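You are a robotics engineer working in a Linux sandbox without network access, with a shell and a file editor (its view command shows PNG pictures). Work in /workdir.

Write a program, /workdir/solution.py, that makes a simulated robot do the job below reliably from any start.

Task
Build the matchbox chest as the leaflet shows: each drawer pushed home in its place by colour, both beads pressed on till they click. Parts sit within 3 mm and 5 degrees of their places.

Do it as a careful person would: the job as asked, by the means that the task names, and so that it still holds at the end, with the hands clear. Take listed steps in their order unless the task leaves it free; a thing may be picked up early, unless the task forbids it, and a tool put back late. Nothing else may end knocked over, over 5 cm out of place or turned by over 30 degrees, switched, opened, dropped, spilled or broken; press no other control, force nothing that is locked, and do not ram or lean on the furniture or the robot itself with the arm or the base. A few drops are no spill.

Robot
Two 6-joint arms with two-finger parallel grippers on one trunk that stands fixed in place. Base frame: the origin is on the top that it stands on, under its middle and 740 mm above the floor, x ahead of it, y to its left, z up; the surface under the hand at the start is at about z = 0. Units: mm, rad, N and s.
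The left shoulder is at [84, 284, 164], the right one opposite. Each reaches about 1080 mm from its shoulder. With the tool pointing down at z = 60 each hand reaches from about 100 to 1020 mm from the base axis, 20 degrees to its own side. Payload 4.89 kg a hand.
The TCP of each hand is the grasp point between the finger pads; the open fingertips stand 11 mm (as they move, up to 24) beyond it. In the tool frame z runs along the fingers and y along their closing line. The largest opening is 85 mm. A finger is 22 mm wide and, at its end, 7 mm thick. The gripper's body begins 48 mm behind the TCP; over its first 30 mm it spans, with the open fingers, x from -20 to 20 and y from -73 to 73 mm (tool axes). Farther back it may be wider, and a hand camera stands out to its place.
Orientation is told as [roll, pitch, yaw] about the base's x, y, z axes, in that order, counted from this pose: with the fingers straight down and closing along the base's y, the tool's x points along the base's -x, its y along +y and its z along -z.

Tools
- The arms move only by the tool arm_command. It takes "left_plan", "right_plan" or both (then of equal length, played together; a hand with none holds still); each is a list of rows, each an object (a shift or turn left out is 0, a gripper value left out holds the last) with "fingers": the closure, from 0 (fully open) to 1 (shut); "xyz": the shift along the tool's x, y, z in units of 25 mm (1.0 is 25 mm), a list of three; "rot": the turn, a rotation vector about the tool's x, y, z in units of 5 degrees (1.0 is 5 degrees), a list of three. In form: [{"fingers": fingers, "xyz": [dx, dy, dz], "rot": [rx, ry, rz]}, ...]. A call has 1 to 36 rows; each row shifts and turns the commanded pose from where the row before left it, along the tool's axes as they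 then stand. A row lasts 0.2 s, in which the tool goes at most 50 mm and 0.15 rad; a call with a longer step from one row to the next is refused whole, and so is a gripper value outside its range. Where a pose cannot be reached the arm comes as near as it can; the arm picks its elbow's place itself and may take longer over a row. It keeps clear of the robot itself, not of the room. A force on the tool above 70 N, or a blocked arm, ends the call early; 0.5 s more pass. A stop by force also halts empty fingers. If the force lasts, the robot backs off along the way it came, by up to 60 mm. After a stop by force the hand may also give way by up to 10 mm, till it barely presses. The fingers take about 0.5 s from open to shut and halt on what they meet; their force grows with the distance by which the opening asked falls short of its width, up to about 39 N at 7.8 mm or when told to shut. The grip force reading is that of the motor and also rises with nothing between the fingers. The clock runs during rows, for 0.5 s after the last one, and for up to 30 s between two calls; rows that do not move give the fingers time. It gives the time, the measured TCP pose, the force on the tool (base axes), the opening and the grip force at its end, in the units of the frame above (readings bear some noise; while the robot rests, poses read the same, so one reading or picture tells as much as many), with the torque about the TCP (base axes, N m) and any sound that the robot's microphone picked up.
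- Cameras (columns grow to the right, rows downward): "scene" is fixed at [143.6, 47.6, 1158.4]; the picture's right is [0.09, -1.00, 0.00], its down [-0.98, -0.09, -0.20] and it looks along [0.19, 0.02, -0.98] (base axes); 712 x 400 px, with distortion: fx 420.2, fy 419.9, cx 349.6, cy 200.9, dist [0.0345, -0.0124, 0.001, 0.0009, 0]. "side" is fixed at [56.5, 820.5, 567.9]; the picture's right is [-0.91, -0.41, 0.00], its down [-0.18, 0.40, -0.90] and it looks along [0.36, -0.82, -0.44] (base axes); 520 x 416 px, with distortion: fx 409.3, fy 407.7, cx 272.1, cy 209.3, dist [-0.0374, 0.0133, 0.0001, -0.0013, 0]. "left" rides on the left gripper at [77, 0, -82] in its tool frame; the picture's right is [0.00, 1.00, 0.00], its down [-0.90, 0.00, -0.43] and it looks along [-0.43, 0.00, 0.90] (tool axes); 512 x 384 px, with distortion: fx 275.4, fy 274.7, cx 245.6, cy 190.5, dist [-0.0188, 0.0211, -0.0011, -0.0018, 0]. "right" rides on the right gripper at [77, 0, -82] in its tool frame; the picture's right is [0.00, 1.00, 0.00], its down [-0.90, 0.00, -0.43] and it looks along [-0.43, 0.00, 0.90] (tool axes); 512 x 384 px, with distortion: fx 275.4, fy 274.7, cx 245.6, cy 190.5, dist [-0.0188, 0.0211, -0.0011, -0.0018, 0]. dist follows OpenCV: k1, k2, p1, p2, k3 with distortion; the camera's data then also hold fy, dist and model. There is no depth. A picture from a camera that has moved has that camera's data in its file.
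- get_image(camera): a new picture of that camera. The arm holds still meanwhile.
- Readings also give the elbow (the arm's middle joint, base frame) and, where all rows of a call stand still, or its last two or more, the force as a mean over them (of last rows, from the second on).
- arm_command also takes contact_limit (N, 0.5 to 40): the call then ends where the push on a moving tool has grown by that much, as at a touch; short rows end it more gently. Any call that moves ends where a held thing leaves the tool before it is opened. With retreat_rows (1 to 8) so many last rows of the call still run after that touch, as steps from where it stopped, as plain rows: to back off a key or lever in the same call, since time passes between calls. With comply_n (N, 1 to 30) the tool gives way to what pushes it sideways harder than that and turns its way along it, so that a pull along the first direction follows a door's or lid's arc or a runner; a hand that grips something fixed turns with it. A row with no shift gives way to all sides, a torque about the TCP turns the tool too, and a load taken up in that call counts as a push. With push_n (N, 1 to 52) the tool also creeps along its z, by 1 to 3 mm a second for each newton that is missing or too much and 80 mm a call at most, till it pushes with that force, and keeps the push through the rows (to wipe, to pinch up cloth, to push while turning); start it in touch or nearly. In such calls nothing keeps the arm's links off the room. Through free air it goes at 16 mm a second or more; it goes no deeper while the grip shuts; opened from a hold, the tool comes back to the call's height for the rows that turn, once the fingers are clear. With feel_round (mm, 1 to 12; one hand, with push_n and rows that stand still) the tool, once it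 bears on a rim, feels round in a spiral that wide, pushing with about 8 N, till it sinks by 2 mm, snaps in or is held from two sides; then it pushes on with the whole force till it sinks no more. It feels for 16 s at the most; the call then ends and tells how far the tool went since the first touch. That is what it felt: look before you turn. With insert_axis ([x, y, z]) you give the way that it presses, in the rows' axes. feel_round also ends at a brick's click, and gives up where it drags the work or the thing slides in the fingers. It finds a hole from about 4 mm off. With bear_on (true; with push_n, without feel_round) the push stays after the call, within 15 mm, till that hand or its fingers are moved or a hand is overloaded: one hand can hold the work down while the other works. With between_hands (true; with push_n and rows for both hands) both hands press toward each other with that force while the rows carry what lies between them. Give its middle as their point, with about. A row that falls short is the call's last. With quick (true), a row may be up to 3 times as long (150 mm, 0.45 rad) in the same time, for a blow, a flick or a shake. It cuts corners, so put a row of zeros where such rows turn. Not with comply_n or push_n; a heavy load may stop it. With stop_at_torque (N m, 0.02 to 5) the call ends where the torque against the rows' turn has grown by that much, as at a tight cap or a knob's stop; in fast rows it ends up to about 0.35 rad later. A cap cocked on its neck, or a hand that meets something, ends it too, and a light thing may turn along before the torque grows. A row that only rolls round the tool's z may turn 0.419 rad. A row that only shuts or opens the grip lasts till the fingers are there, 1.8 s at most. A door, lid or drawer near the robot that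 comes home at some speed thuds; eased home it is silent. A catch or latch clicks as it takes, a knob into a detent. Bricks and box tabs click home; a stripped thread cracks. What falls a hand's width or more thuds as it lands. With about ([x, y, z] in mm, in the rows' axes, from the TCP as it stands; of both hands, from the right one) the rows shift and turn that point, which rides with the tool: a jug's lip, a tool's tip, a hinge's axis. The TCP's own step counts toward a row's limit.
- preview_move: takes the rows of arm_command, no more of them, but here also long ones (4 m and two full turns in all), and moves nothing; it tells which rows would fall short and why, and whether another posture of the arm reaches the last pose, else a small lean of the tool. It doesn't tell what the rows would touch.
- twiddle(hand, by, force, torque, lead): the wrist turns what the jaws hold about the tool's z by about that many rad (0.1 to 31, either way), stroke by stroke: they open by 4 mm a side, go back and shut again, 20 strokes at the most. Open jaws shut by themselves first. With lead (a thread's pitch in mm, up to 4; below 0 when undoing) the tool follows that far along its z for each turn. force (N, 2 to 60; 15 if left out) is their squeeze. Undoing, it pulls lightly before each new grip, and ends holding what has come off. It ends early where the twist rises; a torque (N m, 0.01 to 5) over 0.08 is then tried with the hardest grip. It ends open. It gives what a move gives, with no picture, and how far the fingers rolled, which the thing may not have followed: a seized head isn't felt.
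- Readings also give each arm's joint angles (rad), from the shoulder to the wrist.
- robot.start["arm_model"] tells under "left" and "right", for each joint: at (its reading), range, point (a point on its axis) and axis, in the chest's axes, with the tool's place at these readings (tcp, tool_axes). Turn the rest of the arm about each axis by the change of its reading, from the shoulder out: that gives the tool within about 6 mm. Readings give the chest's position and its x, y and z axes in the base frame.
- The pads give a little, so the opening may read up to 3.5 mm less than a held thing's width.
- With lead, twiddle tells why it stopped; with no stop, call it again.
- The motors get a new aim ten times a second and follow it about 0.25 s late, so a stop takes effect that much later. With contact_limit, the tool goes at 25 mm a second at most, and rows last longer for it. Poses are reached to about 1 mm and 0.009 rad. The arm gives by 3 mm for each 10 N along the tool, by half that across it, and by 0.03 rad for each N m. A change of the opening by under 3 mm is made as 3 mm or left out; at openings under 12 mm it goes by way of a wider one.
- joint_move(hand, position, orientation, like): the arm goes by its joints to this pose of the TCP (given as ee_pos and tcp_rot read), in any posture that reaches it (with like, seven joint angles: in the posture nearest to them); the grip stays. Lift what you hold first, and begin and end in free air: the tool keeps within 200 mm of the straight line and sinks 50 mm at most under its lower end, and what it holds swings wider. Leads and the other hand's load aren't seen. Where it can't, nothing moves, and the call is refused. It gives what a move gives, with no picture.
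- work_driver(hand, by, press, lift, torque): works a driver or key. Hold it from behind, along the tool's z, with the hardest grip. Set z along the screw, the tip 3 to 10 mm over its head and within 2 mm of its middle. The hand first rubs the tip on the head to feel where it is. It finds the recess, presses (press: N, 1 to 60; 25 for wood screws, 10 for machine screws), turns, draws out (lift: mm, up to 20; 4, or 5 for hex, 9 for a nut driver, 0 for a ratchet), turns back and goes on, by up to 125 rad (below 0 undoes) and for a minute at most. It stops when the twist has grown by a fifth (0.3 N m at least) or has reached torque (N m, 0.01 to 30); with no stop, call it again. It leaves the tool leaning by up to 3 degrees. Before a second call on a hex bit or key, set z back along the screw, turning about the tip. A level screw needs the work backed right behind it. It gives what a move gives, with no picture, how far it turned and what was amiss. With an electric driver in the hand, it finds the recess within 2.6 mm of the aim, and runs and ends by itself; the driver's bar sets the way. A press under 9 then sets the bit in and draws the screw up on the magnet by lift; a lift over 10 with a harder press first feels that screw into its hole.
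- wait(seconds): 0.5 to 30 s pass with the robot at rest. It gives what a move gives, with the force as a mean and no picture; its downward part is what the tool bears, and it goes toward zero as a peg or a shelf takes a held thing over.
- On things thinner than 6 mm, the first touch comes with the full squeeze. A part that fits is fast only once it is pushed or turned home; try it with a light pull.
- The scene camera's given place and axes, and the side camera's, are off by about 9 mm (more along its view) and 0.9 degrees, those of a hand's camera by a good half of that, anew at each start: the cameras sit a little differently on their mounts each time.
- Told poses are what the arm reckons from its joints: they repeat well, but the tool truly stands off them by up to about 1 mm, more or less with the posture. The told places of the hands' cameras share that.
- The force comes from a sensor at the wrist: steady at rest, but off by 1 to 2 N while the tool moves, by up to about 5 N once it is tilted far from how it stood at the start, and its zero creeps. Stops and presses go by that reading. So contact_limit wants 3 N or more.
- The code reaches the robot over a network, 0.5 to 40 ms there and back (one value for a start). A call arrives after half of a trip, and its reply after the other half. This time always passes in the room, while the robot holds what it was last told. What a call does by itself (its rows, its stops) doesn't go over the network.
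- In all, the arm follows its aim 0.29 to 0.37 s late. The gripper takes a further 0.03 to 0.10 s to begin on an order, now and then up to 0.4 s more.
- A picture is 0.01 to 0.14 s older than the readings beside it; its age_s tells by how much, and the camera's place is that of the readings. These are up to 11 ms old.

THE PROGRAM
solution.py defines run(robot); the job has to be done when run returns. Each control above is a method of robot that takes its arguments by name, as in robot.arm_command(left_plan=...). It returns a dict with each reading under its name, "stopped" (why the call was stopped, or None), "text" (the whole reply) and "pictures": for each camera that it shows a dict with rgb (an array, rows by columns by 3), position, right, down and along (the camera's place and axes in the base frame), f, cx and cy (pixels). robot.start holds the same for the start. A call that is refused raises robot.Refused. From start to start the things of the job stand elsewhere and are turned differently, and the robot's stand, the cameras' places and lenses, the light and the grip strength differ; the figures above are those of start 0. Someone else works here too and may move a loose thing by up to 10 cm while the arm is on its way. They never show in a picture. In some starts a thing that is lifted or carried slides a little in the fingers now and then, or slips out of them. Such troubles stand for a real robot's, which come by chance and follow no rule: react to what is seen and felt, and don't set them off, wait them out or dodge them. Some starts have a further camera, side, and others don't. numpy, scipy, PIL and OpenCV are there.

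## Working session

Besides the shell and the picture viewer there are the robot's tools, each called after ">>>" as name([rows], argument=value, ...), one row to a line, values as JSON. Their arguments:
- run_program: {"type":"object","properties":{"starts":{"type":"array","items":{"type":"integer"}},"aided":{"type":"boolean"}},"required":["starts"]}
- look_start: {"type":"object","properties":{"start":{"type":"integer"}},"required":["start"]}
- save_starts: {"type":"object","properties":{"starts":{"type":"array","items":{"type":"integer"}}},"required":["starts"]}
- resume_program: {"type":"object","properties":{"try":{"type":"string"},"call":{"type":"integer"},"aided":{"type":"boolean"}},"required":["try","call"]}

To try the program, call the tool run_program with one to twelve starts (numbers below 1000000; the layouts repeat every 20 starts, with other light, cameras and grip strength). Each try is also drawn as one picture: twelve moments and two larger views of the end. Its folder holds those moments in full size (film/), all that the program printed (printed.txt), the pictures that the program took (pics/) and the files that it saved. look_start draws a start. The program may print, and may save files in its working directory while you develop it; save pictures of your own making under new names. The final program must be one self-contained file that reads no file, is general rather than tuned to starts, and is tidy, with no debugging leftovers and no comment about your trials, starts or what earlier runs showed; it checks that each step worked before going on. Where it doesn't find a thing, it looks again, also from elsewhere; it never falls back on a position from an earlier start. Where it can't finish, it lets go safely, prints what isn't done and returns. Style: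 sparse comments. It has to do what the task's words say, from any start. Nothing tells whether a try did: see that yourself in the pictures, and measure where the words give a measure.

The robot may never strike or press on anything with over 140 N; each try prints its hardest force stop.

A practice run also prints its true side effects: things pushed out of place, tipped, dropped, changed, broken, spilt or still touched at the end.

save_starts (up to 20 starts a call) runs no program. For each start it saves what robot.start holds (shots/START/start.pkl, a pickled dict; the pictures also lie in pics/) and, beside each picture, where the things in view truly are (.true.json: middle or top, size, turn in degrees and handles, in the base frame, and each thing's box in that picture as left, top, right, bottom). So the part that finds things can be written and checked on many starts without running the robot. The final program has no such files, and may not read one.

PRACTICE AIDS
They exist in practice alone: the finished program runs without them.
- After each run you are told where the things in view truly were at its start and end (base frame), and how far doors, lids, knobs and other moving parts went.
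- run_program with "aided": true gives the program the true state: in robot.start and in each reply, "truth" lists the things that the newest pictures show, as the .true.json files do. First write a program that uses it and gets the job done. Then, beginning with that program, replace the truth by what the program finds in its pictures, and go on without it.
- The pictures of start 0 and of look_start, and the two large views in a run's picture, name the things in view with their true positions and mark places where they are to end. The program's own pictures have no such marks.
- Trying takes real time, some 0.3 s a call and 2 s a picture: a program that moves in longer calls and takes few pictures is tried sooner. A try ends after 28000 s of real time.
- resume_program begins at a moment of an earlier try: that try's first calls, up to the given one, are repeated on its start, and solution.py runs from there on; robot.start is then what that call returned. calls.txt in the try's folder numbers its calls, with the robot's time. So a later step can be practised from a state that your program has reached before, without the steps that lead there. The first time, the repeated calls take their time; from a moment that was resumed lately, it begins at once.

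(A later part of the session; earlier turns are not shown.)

```bash
cd /workdir && ls && wc -l src/*.py && cat src/a_geo.py src/b_parts.py
```

```text
ba.py
base.py
cal0_left.npy
cal0_right.npy
crop.py
dev.py
explore1.py
explore2.py
explore3.py
explore4.py
explore5.py
explore6.py
geo.py
lay.py
mk.sh
mont.py
pics
rs.py
runs
shots
show.sh
solution.py
src
start0
stats.py
t1.py
t10.py
t11.py
t12.py
t13.py
t14.py
t15.py
t16.py
t17.py
t18.py
t19.py
t2.py
t3.py
t4.py
t5.py
t6.py
t7.py
t8.py
t9.py
tr.py
v
x
x.sh
  159 src/a_geo.py
  100 src/b_parts.py
  278 src/c_vision.py
  144 src/d_world.py
   58 src/dev_collect.py
  204 src/e_arm.py
   48 src/f_grips.py
  601 src/g_task.py
   58 src/z_dev.py
 1650 total
"""Build the matchbox chest: three storeys, top, beads, crest, then the drawers by colour.

Units are mm and degrees. A pose is a 4 x 4 matrix in the base frame. Every part has the axes
that it takes in the finished chest: x to the back, y to the left, z up, origin under its middle.
"""
from collections import namedtuple
from contextlib import suppress
from functools import lru_cache
from itertools import combinations, product
from types import SimpleNamespace

import cv2
import numpy as np
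from scipy.optimize import least_squares, linprog
from scipy.spatial import ConvexHull
from scipy.spatial.transform import Rotation


# ---------------------------------------------------------------- poses and solids

DOWN = np.diag([-1.0, 1.0, -1.0])
inv = np.linalg.inv
norm = np.linalg.norm


def pose(p=(0, 0, 0), R=None):
    T = np.eye(4)
    T[:3, 3] = p
    if R is not None:
        T[:3, :3] = R
    return T


def shift(x=0.0, y=0.0, z=0.0):
    return pose((x, y, z))


def turn(axis, angle):
    return pose(R=Rotation.from_euler(axis, angle, degrees=True).as_matrix())


def twist(x):
    """Pose from a shift and a rotation vector."""
    return pose(x[:3], Rotation.from_rotvec(x[3:], degrees=True).as_matrix())


def apply(T, points):
    return np.asarray(points, float) @ T[:3, :3].T + T[:3, 3]


def tool_pose(p, yaw, lean=0.0, roll=0.0):
    """Fingers down, camera on the -x side; lean tips the hand towards its camera."""
    return pose(p, Rotation.from_euler("ZXY", [yaw, roll, -lean], degrees=True).as_matrix() @ DOWN)


def tool_angles(T):
    yaw, roll, lean = Rotation.from_matrix(T[:3, :3] @ DOWN).as_euler("ZXY", degrees=True)
    return np.array([yaw, -lean, roll])


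def turn_between(A, B):
    """Rotation vector (rad, in A's axes) that takes A to B."""
    return Rotation.from_matrix(A[:3, :3].T @ B[:3, :3]).as_rotvec()


def gap(A, B):
    return norm(A[:3, 3] - B[:3, 3]), np.degrees(norm(turn_between(A, B)))


def heading(T):
    return np.degrees(np.arctan2(T[1, 0] - T[0, 1], T[0, 0] + T[1, 1]))


def wrap(angle):
    return (angle + 180) % 360 - 180


def along(a, b, step):
    n = max(1, int(round(norm(b - a) / step)))
    return a + np.outer((np.arange(n) + 0.5) / n, b - a)


class Solid:
    """Convex hull of some points, with its planes and its edges."""

    def __init__(self, points):
        points = np.asarray(points, float)
        hull = ConvexHull(points)
        self.corners = points[hull.vertices]
        self.planes = np.unique(hull.equations.round(6), axis=0)
        self.edges = []
        for i, neighbours in enumerate(hull.neighbors):
            for k, j in enumerate(neighbours):
                first, second = hull.equations[[i, j], :3]
                if i < j and first @ second < 0.9999:
                    self.edges.append((*points[np.delete(hull.simplices[i], k)], first, second))
        self.facets = points[hull.simplices]

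    def distance(self, points):
        """Lower bound of the distance, negative inside."""
        return (points @ self.planes[:, :3].T + self.planes[:, 3]).max(-1)

    def hides(self, points, eye, margin):
        depth = points @ self.planes[:, :3].T + self.planes[:, 3] - margin
        rate = (eye - points) @ self.planes[:, :3].T + 1e-9
        enter = np.where(rate < 0, -depth / rate, 0).max(1)
        leave = np.where(rate > 0, -depth / rate, 1).min(1)
        return enter < leave

    def skin(self, step):
        """Points about step apart all over the surface."""
        points = []
        for a, b, c in self.facets:
            n = int(2 * max(norm(b - a), norm(c - a), norm(c - b)) / step) + 1
            i, j = np.triu_indices(n + 1)
            points.append(a + np.outer(i / n, b - a) + np.outer(1 - j / n, c - a))
        points = np.vstack(points)
        _, first = np.unique(np.floor(points / step), axis=0, return_index=True)
        return np.vstack([self.corners, points[first]])


def box(x, y, z):
    """Each side is a half width or a (from, to) pair."""
    return Solid(list(product(*[(-s, s) if np.isscalar(s) else s for s in (x, y, z)])))


def lathe(profile, y=0.0, n=16):
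    angles = np.arange(n) * 2 * np.pi / n
    return Solid([(r * np.cos(a), y + r * np.sin(a), z) for r, z in profile for a in angles])


def tip_length(opening):
    """How far the fingertips stand beyond the TCP."""
    return np.interp(opening, [0, 21, 42, 53, 64, 75, 85], [24.2, 24.3, 22.5, 20.6, 18.1, 14.9, 11.2])


@lru_cache(None)
def finger_solids(opening):
    half, tip = opening / 2, tip_length(opening)
    solids = [Solid([(a * x, b * y, z) for a in (-1, 1) for b in (-1, 1)
                     for x, y, z in ((15, 16, -48), (20, 24, -60), (20, 24, -101))])]
    for s in (-1, 1):
        outlines = (
            (11, [(half, tip), (half + 7, tip), (half, tip - 38), (half + 7, tip - 38)]),
            (8, [(half + 7, tip - 5), (half + 12, tip - 6), (half + 14, tip - 38), (half + 7, tip - 38)]),
            (14, [(half + 1, tip - 37), (half + 15, tip - 37), (half + 34, tip - 46), (half + 34, tip - 58),
                  (half + 3, tip - 58)]),
            (20, [(half + 1, tip - 43), (half + 15, tip - 40), (half + 18, tip - 50), (5, -66), (5, -90), (30, -90)]),
            (15, [(half + 20, tip - 46), (half + 34, tip - 46), (half / 3 + 58, -92), (30, -92)]),
        )
        solids += [Solid([(x, s * y, z) for x in (-w, w) for y, z in outline]) for w, outline in outlines]
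    return solids


@lru_cache(None)
def hand_skin(opening):
    camera = Solid([(x, y, z) for y in (-17, 17) for x, z in ((62, -90), (89, -79), (102, -103), (76, -117), (38, -126))])
    bulk = [camera, box((-55, -28), 20, (-118, -82)), lathe([(39, -101), (39, -190)]), lathe([(55, -190), (55, -300)])]
    return np.vstack([s.skin(5) for s in finger_solids(opening)] + [s.skin(step) for s, step in zip(bulk, (6, 8, 12, 20))])


# ---------------------------------------------------------------- the kit

BOARD_TOP = 12.0
POST_Y, POST_TOP = 57.5, 112.0
BAY_Y = 25.0
LEAFLET_ROWS = (("blue", "green"), ("red", "blue"), ("green", "red"))  # bottom up, left then right
X, Y, Z = np.eye(3)
RING = np.c_[np.cos(np.arange(12) * np.pi / 6), np.sin(np.arange(12) * np.pi / 6), np.zeros(12)]


def window(centre, normal, across, width, height):
    """A rectangular hole in a face, as its outline and the face's normal."""
    up = np.cross(normal, across)
    return np.array([centre + a * across * width / 2 + b * up * height / 2
                     for a, b in ((-1, -1), (1, -1), (1, 1), (-1, 1))]), normal


def post_holes(height):
    return [window(y * Y + z * Z, n, X, 7.7, 7.7) for y in (-POST_Y, POST_Y) for z, n in ((0, -Z), (height, Z))]


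def cues(dark, light, normal, sign=1):
    """Pairs of places that tell one side from another: the first is darker (sign 1) or it is not (-1)."""
    return [(*a, *b, *normal, sign) for a, b in zip(*np.broadcast_arrays(dark, light))]


def lying(axis, tips, spin=180):
    """Ways to lie that have the same footprint."""
    return [turn("z", yaw) @ turn(axis, tip) for tip in tips for yaw in range(0, 360, spin)]


class Shape:
    """Solids with their colour (None: the part's own), holes in the first one, and the ways to lie, upright first."""

    def __init__(self, pieces, holes=(), cues=(), rests=(), step=4.0):
        self.solids = [solid for solid, _ in pieces]
        self.colours = [colour for _, colour in pieces]
        self.cues = np.reshape(cues, (-1, 10))
        self.rests = rests
        self.skin = np.vstack([solid.skin(step) for solid in self.solids])
        self.corners = np.vstack([solid.corners for solid in self.solids])
        self.middle = (self.solids[0].corners.min(0) + self.solids[0].corners.max(0)) / 2
        self.radius = norm(self.corners - self.middle, axis=1).max()
        rows = []
        for k, solid in enumerate(self.solids):
            for a, b, first, second in solid.edges:
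                rows += [(*p, *(b - a) / norm(b - a), *first, *second, *(first + second), k, 0)
                         for p in along(a, b, step)]
        for outline, normal in holes:
            for a, b in zip(outline, np.roll(outline, -1, 0)):
                inward = outline.mean(0) - (a + b) / 2
                trim = (b - a) * (0.12 if norm(b - a) < 10 else 0.04)
                rows += [(*p, *(b - a) / norm(b - a), *normal, *normal, *inward / norm(inward), 0, 1)
                         for p in along(a + trim, b - trim, min(step, norm(b - a) / 4))]
        rows = np.array(rows)
        self.point, self.tangent, self.first, self.second, self.outward = np.split(rows[:, :15], 5, axis=1)
        self.piece, self.hole = rows[:, 15].astype(int), rows[:, 16] > 0
        self.sharp = (self.first * self.second).sum(1) < 0.3


POST = [(3.1, 12), (3.1, POST_TOP - 3), (2.2, POST_TOP - 0.9), (0.8, POST_TOP)]
PLINTH = Shape([(box(37, 74, (0, 12)), None), (lathe(POST, -POST_Y), "wood"), (lathe(POST, POST_Y), "wood")],
               rests=[lying("x", [0], 360)])

BAYS = np.array([(29, y, 20.5) for y in (-43, -37, -31, -19, -13, -7, 7, 13, 19, 31, 37, 43)])
PILLARS = np.sign(BAYS) * (29, 57, 19)
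STOREY = Shape([(box(29, 66, (0, 27)), None)],
               post_holes(27) + [window(-29 * X + y * Y + 13.5 * Z, -X, Y, 47.6, 22.2) for y in (-BAY_Y, BAY_Y)],
               cues(BAYS - 58 * X, PILLARS - 58 * X, -X) + cues(BAYS, PILLARS, X, -1),
               [lying("x", [0]), lying("y", [90, -90], 360)])

SLOT = np.array([(18, y, 9) for y in range(-10, 11, 4)])
TOP = Shape([(box(29.5, 72, (0, 9)), None)], post_holes(9) + [window(18 * X + 9 * Z, Z, X, 5.6, 30.6)],
            cues(SLOT, SLOT - 8 * X, Z) + cues(SLOT - 36 * X, SLOT - 28 * X, Z, -1), [lying("x", [0])])

GABLE = Solid([(x, s * y, z) for x in (-2.6, 2.6) for s in (-1, 1) for y, z in ((36, 8), (36, 12.5), (9, 40))])
CREST = Shape([(GABLE, None), (box(2.5, 14.5, (0, 8)), None)], rests=[lying("y", [90])], step=2.5)

BEAD = Shape([(lathe([(6.2, 0), (8, 2.2), (8, 11.5), (4, 16)], n=20), None)], [(3.3 * RING[::2], -Z)],
             cues(RING, 4.8 * RING, -Z),
             [lying("y", [0], 360), lying("y", [180], 360), lying("y", [90, 139], 30)], 2.5)

KNOB = Solid([(x, r * c, 10 + r * s) for c, s, _ in RING for x, r in ((-31, 2), (-33, 4.4), (-35.5, 4.4), (-37.3, 1.5))])
DRAWER = Shape([(box((-27, 26.6), 23.2, (0, 20)), None), (KNOB, "yellow")], [window(20 * Z, Z, X, 48.2, 42)],
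               cues([(-34, y, 11) for y in (-16, -13, 13, 16)], 1.2 * RING[::3] + (-34, 0, 11), 0 * Z),
               [lying("x", [0], 90), lying("x", [180], 90), lying("x", [90, -90]), lying("y", [90], 360)], 3.0)
KNOB_ALONE = Shape([(KNOB, "yellow")], step=1.5)


class Part:
    def __init__(self, name, shape, colour, T=None):
        self.name, self.shape, self.colour, self.T = name, shape, colour, T
        self.placed, self.tries = False, 0
        self.tumbled = shape is BEAD  # it may lie any way up

    @property
    def middle(self):
        return apply(self.T, self.shape.middle)
```

```bash
cd /workdir && cat src/c_vision.py src/d_world.py
```

```text
# ---------------------------------------------------------------- seeing

HUES = {"red": (-15, 11), "brown": (12, 27), "wood": (26, 64), "warm": (-10, 45), "green": (80, 165), "blue": (195, 250)}
LEEWAY = np.array([1, 1, 1, 0.25, 0.25, 0.25])  # of a told camera pose


def sample(image, pixels):
    return cv2.remap(image, np.ascontiguousarray(pixels, np.float32), None, cv2.INTER_LINEAR, borderMode=cv2.BORDER_REPLICATE)


def ramp(value, zero, one):
    return np.clip((value - zero) / (one - zero), 0, 1)


class Camera:
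    """How a hand's camera differs from what is told of it."""

    def __init__(self):
        self.correction = np.eye(4)
        self.cast = np.ones(3, np.float32)


class View:
    def __init__(self, picture, camera, tool, opening):
        self.rgb, self.camera, self.tool = picture["rgb"], camera, tool
        self.fingers = finger_solids(int(round(opening)))
        self.focal = np.array([picture["f"], picture.get("fy", picture["f"])])
        self.centre = np.array([picture["cx"], picture["cy"]])
        self.dist = np.array(picture.get("dist", np.zeros(5)), float)
        u, _, v = np.linalg.svd(np.array([picture["right"], picture["down"], picture["along"]]).T)
        self.told = pose(picture["position"], u @ v)
        self.signals = {}

    @property
    def eye(self):
        return self.told @ self.camera.correction

    def project(self, points):
        """Pixels of the points, and whether they lie in the picture."""
        local = apply(inv(self.eye), points)
        x, y = np.clip(np.moveaxis(local[..., :2] / np.maximum(local[..., 2:], 1), -1, 0), -1.3, 1.3)
        k1, k2, p1, p2, k3 = self.dist
        r = x * x + y * y
        radial = 1 + r * (k1 + r * (k2 + r * k3))
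        pixels = np.stack([x * radial + 2 * p1 * x * y + p2 * (r + 2 * x * x),
                           y * radial + 2 * p2 * x * y + p1 * (r + 2 * y * y)], -1) * self.focal + self.centre
        size = np.array(self.rgb.shape[1::-1])
        return pixels, (abs(pixels - size / 2) < size / 2 - 6).all(-1) & (local[..., 2] > 20)

    def rays(self, pixels):
        """Directions through the pixels, in the camera's axes."""
        K = np.c_[np.diag([*self.focal, 0])[:, :2], [*self.centre, 1]]
        flat = cv2.undistortPoints(np.asarray(pixels, float).reshape(-1, 1, 2), K, self.dist)[:, 0]
        return np.c_[flat, np.ones(len(flat))]

    def hidden(self, points, others=(), margin=1.0):
        """Which points lie behind the fingers or behind other parts."""
        eye = self.eye[:3, 3]
        sight = points.mean(0) - eye
        reach = norm(points - points.mean(0), axis=1).max()
        groups = [(self.fingers, self.tool, margin)]
        for other in others:
            t = np.clip((other.middle - eye) @ sight / (sight @ sight), 0, 1)
            if norm(eye + t * sight - other.middle) < other.shape.radius + reach:
                groups.append((other.shape.solids, other.T, -0.6))
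        result = np.zeros(len(points), bool)
        for solids, T, grown in groups:
            local, source = apply(inv(T), points), apply(inv(T), eye)
            for solid in solids:
                result |= solid.hides(local, source, grown)
        return result

    def open_sky(self):
        """Small picture that is 0 on the fingers."""
        if "sky" not in self.signals:
            h, w = self.rgb.shape[:2]
            grid = np.stack(np.meshgrid(np.arange(0, w, 8), np.arange(0, h, 8)), -1)
            free = ~self.hidden(apply(self.eye, 300 * self.rays(grid)), margin=2.5)
            self.signals["sky"] = free.reshape(grid.shape[:2]).astype(np.float32)
        return self.signals["sky"]

    def signal(self, colour):
        """How strongly each pixel shows the colour: 0 on grey and on other hues."""
        if colour not in self.signals:
            rgb = self.rgb.astype(np.float32) / self.camera.cast
            hue, saturation, _ = cv2.split(cv2.cvtColor(cv2.GaussianBlur(rgb, (0, 0), 0.8), cv2.COLOR_RGB2HSV))
            hue = (hue + 60) % 360 - 60
            if colour == "yellow":
                match = ramp(hue, 32, 38) * ramp(hue, 75, 65) * ramp(hue + 40 * saturation, 56, 63)
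            else:
                low, high = HUES[colour]
                match = ramp(hue, low - 3, low + 3) * ramp(hue, high + 3, high - 3)
            self.signals[colour] = (rgb.max(2) * match * ramp(saturation, 0.07, 0.2)).astype(np.float32)
        return self.signals[colour]


def calibrate(camera, views):
    """Find the camera's colour cast and its true place on the hand; give the points that this triangulates."""
    pixels = np.vstack([cv2.blur(v.rgb, (3, 3))[130::4, ::4].reshape(-1, 3) for v in views]).astype(np.float32)
    pixels = pixels[pixels.mean(1) > 35]
    camera.cast = np.median(pixels / pixels.mean(1, keepdims=True), 0)

    sift = cv2.SIFT_create(3000, contrastThreshold=0.012, enable_precise_upscale=True)
    features = []
    for view in views:
        free = cv2.resize(view.open_sky(), view.rgb.shape[1::-1]) > 0.99
        keys, descriptors = sift.detectAndCompute(cv2.cvtColor(view.rgb, cv2.COLOR_RGB2GRAY), free.astype(np.uint8))
        features.append((view.rays([k.pt for k in keys]), descriptors, [k.size for k in keys]))
    pairs = []
    for i, j in combinations(range(len(views)), 2):
        for m, n in cv2.BFMatcher().knnMatch(features[i][1], features[j][1], k=2):
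            if m.distance < 0.75 * n.distance and features[i][2][m.queryIdx] < 8:
                pairs.append((i, j, *features[i][0][m.queryIdx], *features[j][0][m.trainIdx]))
    pairs = np.array(pairs)
    told = np.array([v.told for v in views])

    def triangulate(x, pairs):
        """x: the camera's correction, then each view's own small error."""
        A, B = (told @ [twist(x[:6] + own * LEEWAY) for own in x[6:].reshape(-1, 6)])[pairs[:, :2].T.astype(int)]
        a, b = (np.einsum("nij,nj->ni", C[:, :3, :3], ray) for C, ray in ((A, pairs[:, 2:5]), (B, pairs[:, 5:])))
        base, across = B[:, :3, 3] - A[:, :3, 3], np.cross(a, b)
        slopes = [np.einsum("nji,nj->ni", C[:, :3, :2], np.cross(base, ray)) for C, ray in ((A, b), (B, a))]
        miss = views[0].focal[0] * (across * base).sum(1) / norm(np.hstack(slopes), axis=1)
        depth = (np.cross(base, b) * across).sum(1) / (across * across).sum(1)
        return miss, A[:, :3, 3] + a * depth[:, None], depth

    x = np.zeros(6 + 6 * len(views))
    for limit, scale, prior in ((20, 5, 1e4), (15, 3, 1e4), (8, 2, 1e4), *((5, s, 1) for s in np.geomspace(2, 0.4, 6))):
        miss, points, depth = triangulate(x, pairs)
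        good = (abs(miss) < limit) & (depth > 100) & (points[:, 2] > -60) & (points[:, 2] < 300)
        miss, points = miss[good], points[good]
        J = np.stack([triangulate(x + step, pairs[good])[0] - miss for step in 0.01 * np.eye(len(x))], 1) / 0.01
        weight = 1 / (1 + (miss / scale) ** 2) ** 2
        stiffness = np.where(np.arange(len(x)) < 6, 1e-3, prior)
        x -= np.linalg.solve(J.T @ (J * weight[:, None]) + np.diag(stiffness), J.T @ (weight * miss) + stiffness * x)
    camera.correction = twist(x[:6])
    return points[abs(miss) < 0.5]


def in_sight(part, T, view, others, points, pieces):
    """Which of these points of the part lie in the picture with nothing before them."""
    shape, eye = part.shape, apply(inv(T), view.eye[:3, 3])
    seen = view.project(apply(T, points))[1]
    for k, solid in enumerate(shape.solids if len(shape.solids) > 1 else ()):
        seen &= (pieces == k) | ~solid.hides(points, eye, 0.7)
    return seen & ~view.hidden(apply(T, points), others) if seen.any() else seen


def visible_edges(part, T, view, others):
    """The edge points worth measuring in this view, and the way from each to its darker side."""
    shape = part.shape
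    sight = apply(inv(T), view.eye[:3, 3]) - shape.point
    sight /= norm(sight, axis=1, keepdims=True)
    swap = (shape.second @ T[2, :3] > shape.first @ T[2, :3])[:, None]
    upper, lower = np.where(swap, shape.second, shape.first), np.where(swap, shape.first, shape.second)
    a, b = (sight * upper).sum(1), (sight * lower).sum(1)
    outline = (a * b < 0) & (~shape.sharp | (np.maximum(a, b) > 0.28))
    crease = shape.sharp & (upper @ T[2, :3] > 0.6) & (a > 0.28) & (b > 0)
    chosen = np.flatnonzero(np.where(shape.hole, a > 0.3, outline | crease) & (abs((sight * shape.tangent).sum(1)) < 0.95))
    chosen = chosen[in_sight(part, T, view, others, shape.point[chosen], shape.piece[chosen])]
    for other in others if part.placed else ():
        if other.placed and other.shape in (STOREY, TOP):
            chosen = chosen[other.shape.solids[0].distance(apply(inv(other.T) @ T, shape.point[chosen])) > 1.5]
    return chosen, np.where(crease[:, None], lower - upper, shape.outward)[chosen]


def measure_edges(part, T, view, chosen, outward, reach):
    """For each edge point: pixels to the edge seen, its contrast, and pixels per mm of a shift."""
    shape = part.shape
    points = apply(T, shape.point[chosen])
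    pixels = view.project(points)[0]
    slope = np.stack([view.project(points + 0.1 * axis)[0] - pixels for axis in (X, Y, Z)], -1) * 10
    tangent = np.einsum("nij,nj->ni", slope, shape.tangent[chosen] @ T[:3, :3].T)
    tangent /= norm(tangent, axis=1, keepdims=True)
    normal = tangent[:, ::-1] * (1, -1)
    gradient = np.einsum("ni,nij->nj", normal, slope)
    sign = np.sign((gradient * (outward @ T[:3, :3].T)).sum(1))[:, None]
    normal, gradient = normal * sign, gradient * sign

    span = int(2 * max(2.0, reach * np.median(norm(gradient, axis=1))))
    steps = np.arange(-span - 8, span + 9) / 2
    lines = [pixels[:, None] + steps[:, None] * normal[:, None] + side * tangent[:, None] for side in (-1.2, 0, 1.2)]
    strength = np.zeros(lines[0].shape[:2], np.float32)
    for k in np.unique(shape.piece[chosen]):
        rows = shape.piece[chosen] == k
        strength[rows] = sum(sample(view.signal(shape.colours[k] or part.colour), line[rows]) for line in lines) / 3
    mean = cv2.blur(strength, (5, 1))
    inside, outside = mean[:, 5:-11], mean[:, 11:-5]
    contrast = (inside - outside) / (inside + outside + 35)
    best = (contrast * (1 - 0.5 * (steps[8:-8] / steps[-9]) ** 2)).argmax(1)
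    rows = np.arange(len(chosen))[:, None]

    profile = sum(sample(view.rgb, line).astype(np.float32) for line in lines)[rows, best[:, None] + np.arange(17)]
    jump = profile[:, 2:6].mean(1) - profile[:, 11:15].mean(1)
    fall = np.maximum(np.einsum("nkc,nc->nk", profile[:, 2:-4] - profile[:, 4:-2], jump), 0)
    fall = np.maximum(fall - 0.5 * fall.max(1, keepdims=True), 0) + 1e-6
    offset = steps[8 + best] + fall @ np.arange(-5, 6) / 2 / fall.sum(1)
    return offset, contrast[rows[:, 0], best], gradient


def fit(part, T, views, others, reaches, give, riders=()):
    """Move the part from T, by about `give` (its own axes), till its edges lie on those in the views.

    Riders move with it and count as well. Gives the pose and the share of the edges that were found.
    """
    anchor, middle, share = T, shift(*part.shape.middle), 0.0
    members = [(part, shift())] + [(rider, inv(part.T) @ rider.T) for rider in riders]
    stiffness = np.diag(1 / np.array(give, float) ** 2)
    for reach in reaches:
        found = []
        for view, (member, place) in product(views, members):
            chosen, outward = visible_edges(member, T @ place, view, [other for other in others if other is not member])
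            if len(chosen) > 4:
                offset, contrast, gradient = measure_edges(member, T @ place, view, chosen, outward, reach)
                gradient = gradient @ T[:3, :3]
                lever = np.radians(np.cross(apply(place, member.shape.point[chosen]) - part.shape.middle, gradient))
                found.append(np.c_[offset, ramp(contrast, 0.1, 0.35), gradient, lever])
        if sum(map(len, found)) < 15:
            return T, 0.0
        found = np.vstack(found)
        offset, trust, J = found[:, 0], found[:, 1], found[:, 2:]
        moved = inv(anchor @ middle) @ T @ middle
        moved = np.r_[moved[:3, 3], np.degrees(turn_between(np.eye(4), moved))]
        step = np.zeros(6)
        for scale in np.geomspace(max(1.0, reach * np.median(norm(J[:, :3], axis=1))), max(0.5, reach / 5), 6):
            weight = trust / (1 + ((offset - J @ step) / scale) ** 2) / max(1.0, scale) ** 2 / 2
            step = np.linalg.solve(J.T @ (J * weight[:, None]) + stiffness, J.T @ (weight * offset) - stiffness @ moved)
        T = T @ middle @ twist(step) @ inv(middle)
        share = np.mean(trust * np.exp(-((offset - J @ step) / 1.2) ** 2))
    return T, share


def cues_in_sight(part, T, view, others):
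    cues, piece = part.shape.cues, len(part.shape.solids) - 1
    sight = apply(inv(T), view.eye[:3, 3]) - cues[:, :3]
    facing = (sight * cues[:, 6:9]).sum(1) >= 0.45 * norm(sight, axis=1) * norm(cues[:, 6:9], axis=1)
    return cues[facing & in_sight(part, T, view, others, cues[:, :3], piece) & in_sight(part, T, view, others, cues[:, 3:6], piece)]


def evidence(part, T, views, others=()):
    """From -1 to 1: do the views show the part this way round? 0 where they can't tell."""
    votes = [np.zeros(6)]
    for view in views:
        seen = cues_in_sight(part, T, view, others)
        if len(seen):
            signal = view.signal(part.shape.colours[-1] or part.colour)
            dark, light = sample(signal, view.project(apply(T, [seen[:, :3], seen[:, 3:6]]))[0]) + 10
            votes.append(seen[:, 9] * (2 * ramp(dark / light, 0.75, 0.45) - 1))
    return np.concatenate(votes).mean()


def plan_view(colour, views, cells):
    """For each cell, the share of the views in which it shows the colour."""
    votes, seen = np.zeros((2, *cells.shape[:2]), np.float32)
    for view in views:
        pixels, inside = view.project(cells)
        inside &= sample(view.open_sky(), pixels / 8) > 0.99
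        votes += inside * ramp(sample(view.signal(colour), pixels), 12, 35)
        seen += inside
    return votes / np.maximum(seen, 1.5)


def footprints(share, outline, cell):
    """Cells and turns at which the outline matches the plan view, the best first."""
    size = int((norm(outline, axis=1).max() + 13) / cell)
    grid = np.stack(np.mgrid[-size:size + 1, -size:size + 1], -1) * cell
    planes = ConvexHull(outline).equations
    yaws = np.arange(0, 180, 6 if size * cell > 33 else 180)
    matches = []
    for yaw in yaws:
        distance = (grid @ turn("z", yaw)[:2, :2] @ planes[:, :2].T + planes[:, 2]).max(-1)
        body, rim = np.clip(-distance, -2, 2) + 2, np.maximum(distance - 2, 0) * (distance < 12)
        matches.append(cv2.filter2D(share, -1, body / body.sum() - 0.7 * rim / rim.sum(), borderType=cv2.BORDER_CONSTANT))
    best, which = np.max(matches, 0), np.argmax(matches, 0)
    peaks = np.argwhere((best == cv2.dilate(best, np.ones((13, 13)))) & (best > 0.3))
    return [(i, j, yaws[which[i, j]]) for i, j in sorted(peaks, key=lambda p: -best[tuple(p)])]


# ---------------------------------------------------------------- what stands where

BASES = {"left": np.array([60.0, 420.0]), "right": np.array([60.0, -420.0])}
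TRUNK = Shape([(box((-60, 82), 58, (0, 118)), None), (box((-30, 45), 32, (0, 700)), None)], step=50)
PEDESTAL = Shape([(lathe([(78, 0), (78, 240)]), None)], step=50)
BOARD = Shape([(box((-165, 135), 420, (-BOARD_TOP, 0)), None)], step=50)  # these about the plinth
CRADLE = Shape([(box(45, 82, (0, 9)), None)], step=50)
STAND = Shape([(box(10, 22.5, (0, 8)), None)], step=50)
STAND_PLACE = shift(-105, 345)
BESIDE_BOARD = Shape([(box((-175, -35), (-700, -495), (-12, 18)), None), (box((-400, -190), (-700, -530), (-12, 85)), None)], step=50)
FOUND, SURE = 0.5, 0.75


class World:
    def __init__(self):
        self.plinth = Part("plinth", PLINTH, "brown")
        self.storeys = [Part("storey", STOREY, "wood") for _ in LEAFLET_ROWS]
        self.top = Part("top", TOP, "brown")
        self.crest = Part("crest", CREST, "warm")
        self.beads = [Part("bead", BEAD, "yellow") for _ in range(2)]
        self.drawers = [Part(f"{colour} drawer", DRAWER, colour) for row in LEAFLET_ROWS for colour in row]
        self.loose = [*self.storeys, self.top, *self.drawers, *self.beads, self.crest]
        self.robot = [Part("trunk", TRUNK, None, shift())] + [Part("arm", PEDESTAL, None, shift(*p)) for p in BASES.values()]
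        self.fixed = []
        self.board = None
        self.leaflet = np.array([0, 0, 0, -1000.0])

    def lay_out(self, cloud):
        """Place the board about the plinth, and the leaflet by the points seen behind it."""
        plinth = self.plinth
        if plinth.T[0, 0] < 0:
            plinth.T = plinth.T @ turn("z", 180)
        plinth.placed = True
        self.board = shift(*plinth.T[:2, 3], BOARD_TOP) @ turn("z", heading(plinth.T))
        self.fixed = [Part("board", shape, None, self.board) for shape in (BOARD, CRADLE, BESIDE_BOARD)]
        self.fixed.append(Part("stand", STAND, None, self.board @ STAND_PLACE))
        back = plinth.T[0, 3] + 140
        cloud = cloud[(cloud[:, 0] > back) & (cloud[:, 0] < back + 190) & (cloud[:, 2] > 25) & (cloud[:, 2] < 260)]
        b, c, a = 0, 0, back + 10
        if len(cloud) > 100:
            b, c, a = least_squares(lambda x: cloud[:, 1:] @ x[:2] + x[2] - cloud[:, 0], [0, 0.5, a], loss="cauchy", f_scale=2).x
        self.leaflet = np.array([1, -b, -c, -a]) / norm([1, b, c])

    def others(self, part=None):
        return [other for other in (self.plinth, *self.loose) if other is not part and other.T is not None]

    def stack(self):
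        return [part for part in self.others() if part.placed and part.shape in (PLINTH, STOREY, TOP)]

    def clearance(self, points, obstacles, limit=30.0):
        """Distance from the points to the table, the leaflet and the obstacles, if under the limit."""
        least = min(limit, points[:, 2].min() + 1.3, -(points @ self.leaflet[:3] + self.leaflet[3]).max() - 3)
        low, high = points.min(0) - limit, points.max(0) + limit
        for thing in obstacles:
            corners = apply(thing.T, thing.shape.corners)
            first, last = corners.min(0), corners.max(0)
            if (first < high).all() and (last > low).all():
                near = points[((points > first - limit) & (points < last + limit)).all(1)]
                if len(near):
                    local = apply(inv(thing.T), near)
                    spare = 1.3 if thing.shape is BOARD else 0
                    least = min(least, *(solid.distance(local).min() + spare for solid in thing.shape.solids))
        return least

    def covered(self, part, points, margin=0.0):
        """Which points lie over or under the part's body."""
        level = np.concatenate([points[..., :2], np.full_like(points[..., :1], part.middle[2])], -1)
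        return part.shape.solids[0].distance(apply(inv(part.T), level)) < margin

    def ground(self, points, others):
        """Height of what a thing would rest on at these points."""
        if self.board is None:
            return np.full(points.shape[:-1], BOARD_TOP)
        height = BOARD_TOP * self.covered(self.fixed[0], points)
        for other in others:
            if other.shape in (PLINTH, STOREY, TOP):
                top = apply(other.T, other.shape.solids[0].corners)[:, 2].max()
                height = np.maximum(height, top * self.covered(other, points, 0 if other.shape is PLINTH else -4))
        return height

    def rest(self, shape, xy, turned, others=()):
        """Pose of the shape when it lies at xy, turned so; over a step it tips."""
        T = shift(*xy) @ turned @ shift(*-shape.middle)
        points = apply(T, shape.skin)
        ground = self.ground(points, others)
        lift, tip = (ground - points[:, 2]).max(), np.zeros(3)
        if np.ptp(ground) > 0 and shape is not BEAD:
            levers = np.c_[np.ones(len(points)), points[:, :2] - xy]
            lift, a, b = linprog([1, 0, 0], -levers, points[:, 2] - ground, bounds=[(None, None), (-.4, .4), (-.4, .4)]).x
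            tip = np.array([b, -a, 0])
        return pose((*xy, lift), Rotation.from_rotvec(tip).as_matrix()) @ turned @ shift(*-shape.middle)

    def best_of(self, part, guesses, views, give=(8, 8, 3, 5, 5, 10)):
        """Fit the part from each guess; give the best score and its pose."""
        others = self.others(part)
        spot = apply(guesses[0], [part.shape.middle])
        views = [v for v in views if v.project(spot)[1][0] and not v.hidden(spot)[0]]
        views = sorted(views, key=lambda v: norm(v.eye[:3, 3] - spot))[:7]
        trials = []
        for guess in guesses:
            if part.shape is BEAD:
                swing = 0.5 + 8 * norm(guess[:2, 2])
                give = (5, 5, 5, swing, 0.5, swing)
            T, share = fit(part, guess, views, others, (7, 3, 1.5), give)
            upside_down = part.shape is DRAWER and T[2, 2] < -0.5
            trials.append((share + 0.2 * evidence(part, T, views, others) - 0.15 * upside_down, T))
        dbg('best', part.name, sorted([round(t[0], 2) for t in trials])[::-1][:4])  #DEV
        return max(trials, key=lambda trial: trial[0])

    def find(self, part, views, tumbled=False):
        """Search the views for the part; sets its pose, or None."""
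        part.T, cell, others, shape = None, 2.5, self.others(part), part.shape
        if shape is CREST:
            score, T = self.best_of(part, [self.board @ STAND_PLACE @ shift(z=1)], views, (2, 2, 1, 2, 2, 2))
            if score > 0.35:
                part.T = T
                return True
        cells = np.stack(np.meshgrid(np.arange(70, 560, cell), np.arange(-660, 520, cell), 0, indexing="ij"), -1)[:, :, 0]
        supports = others if tumbled else ()
        ground = self.ground(cells, supports)
        free = abs(cells[..., 1] - self.board[1, 3]) < 465 if self.board is not None else abs(cells[..., 1]) < 300
        for other in others:
            if other.colour == part.colour or shape is CREST and not other.placed:
                free &= ~self.covered(other, cells, 4)
        places = []
        for turns in shape.rests if tumbled and shape is not BEAD else shape.rests[:1]:
            body = apply(turns[0], shape.solids[0].corners - shape.middle)
            cells[..., 2] = ground + np.ptp(body[:, 2]) / 2
            share = plan_view(part.colour, views, cells) * free
            places += [(cells[i, j, :2], yaw, turns) for i, j, yaw in footprints(share, body[:, :2], cell)[:3]]
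        best = FOUND
        for nudge in ((0, 0), (6, 0), (-6, 0), (0, 6), (0, -6)):
            for xy, yaw, turns in places:
                guesses = [self.rest(shape, xy + nudge, turn("z", yaw) @ turned, supports) for turned in turns]
                score, T = self.best_of(part, guesses, views)
                if score > best and all(norm(apply(T, shape.middle) - other.middle) > 12 for other in others):
                    best, part.T = score + 0.05, T
                if best > SURE:
                    break
            if part.T is not None:
                return True
        return False
```

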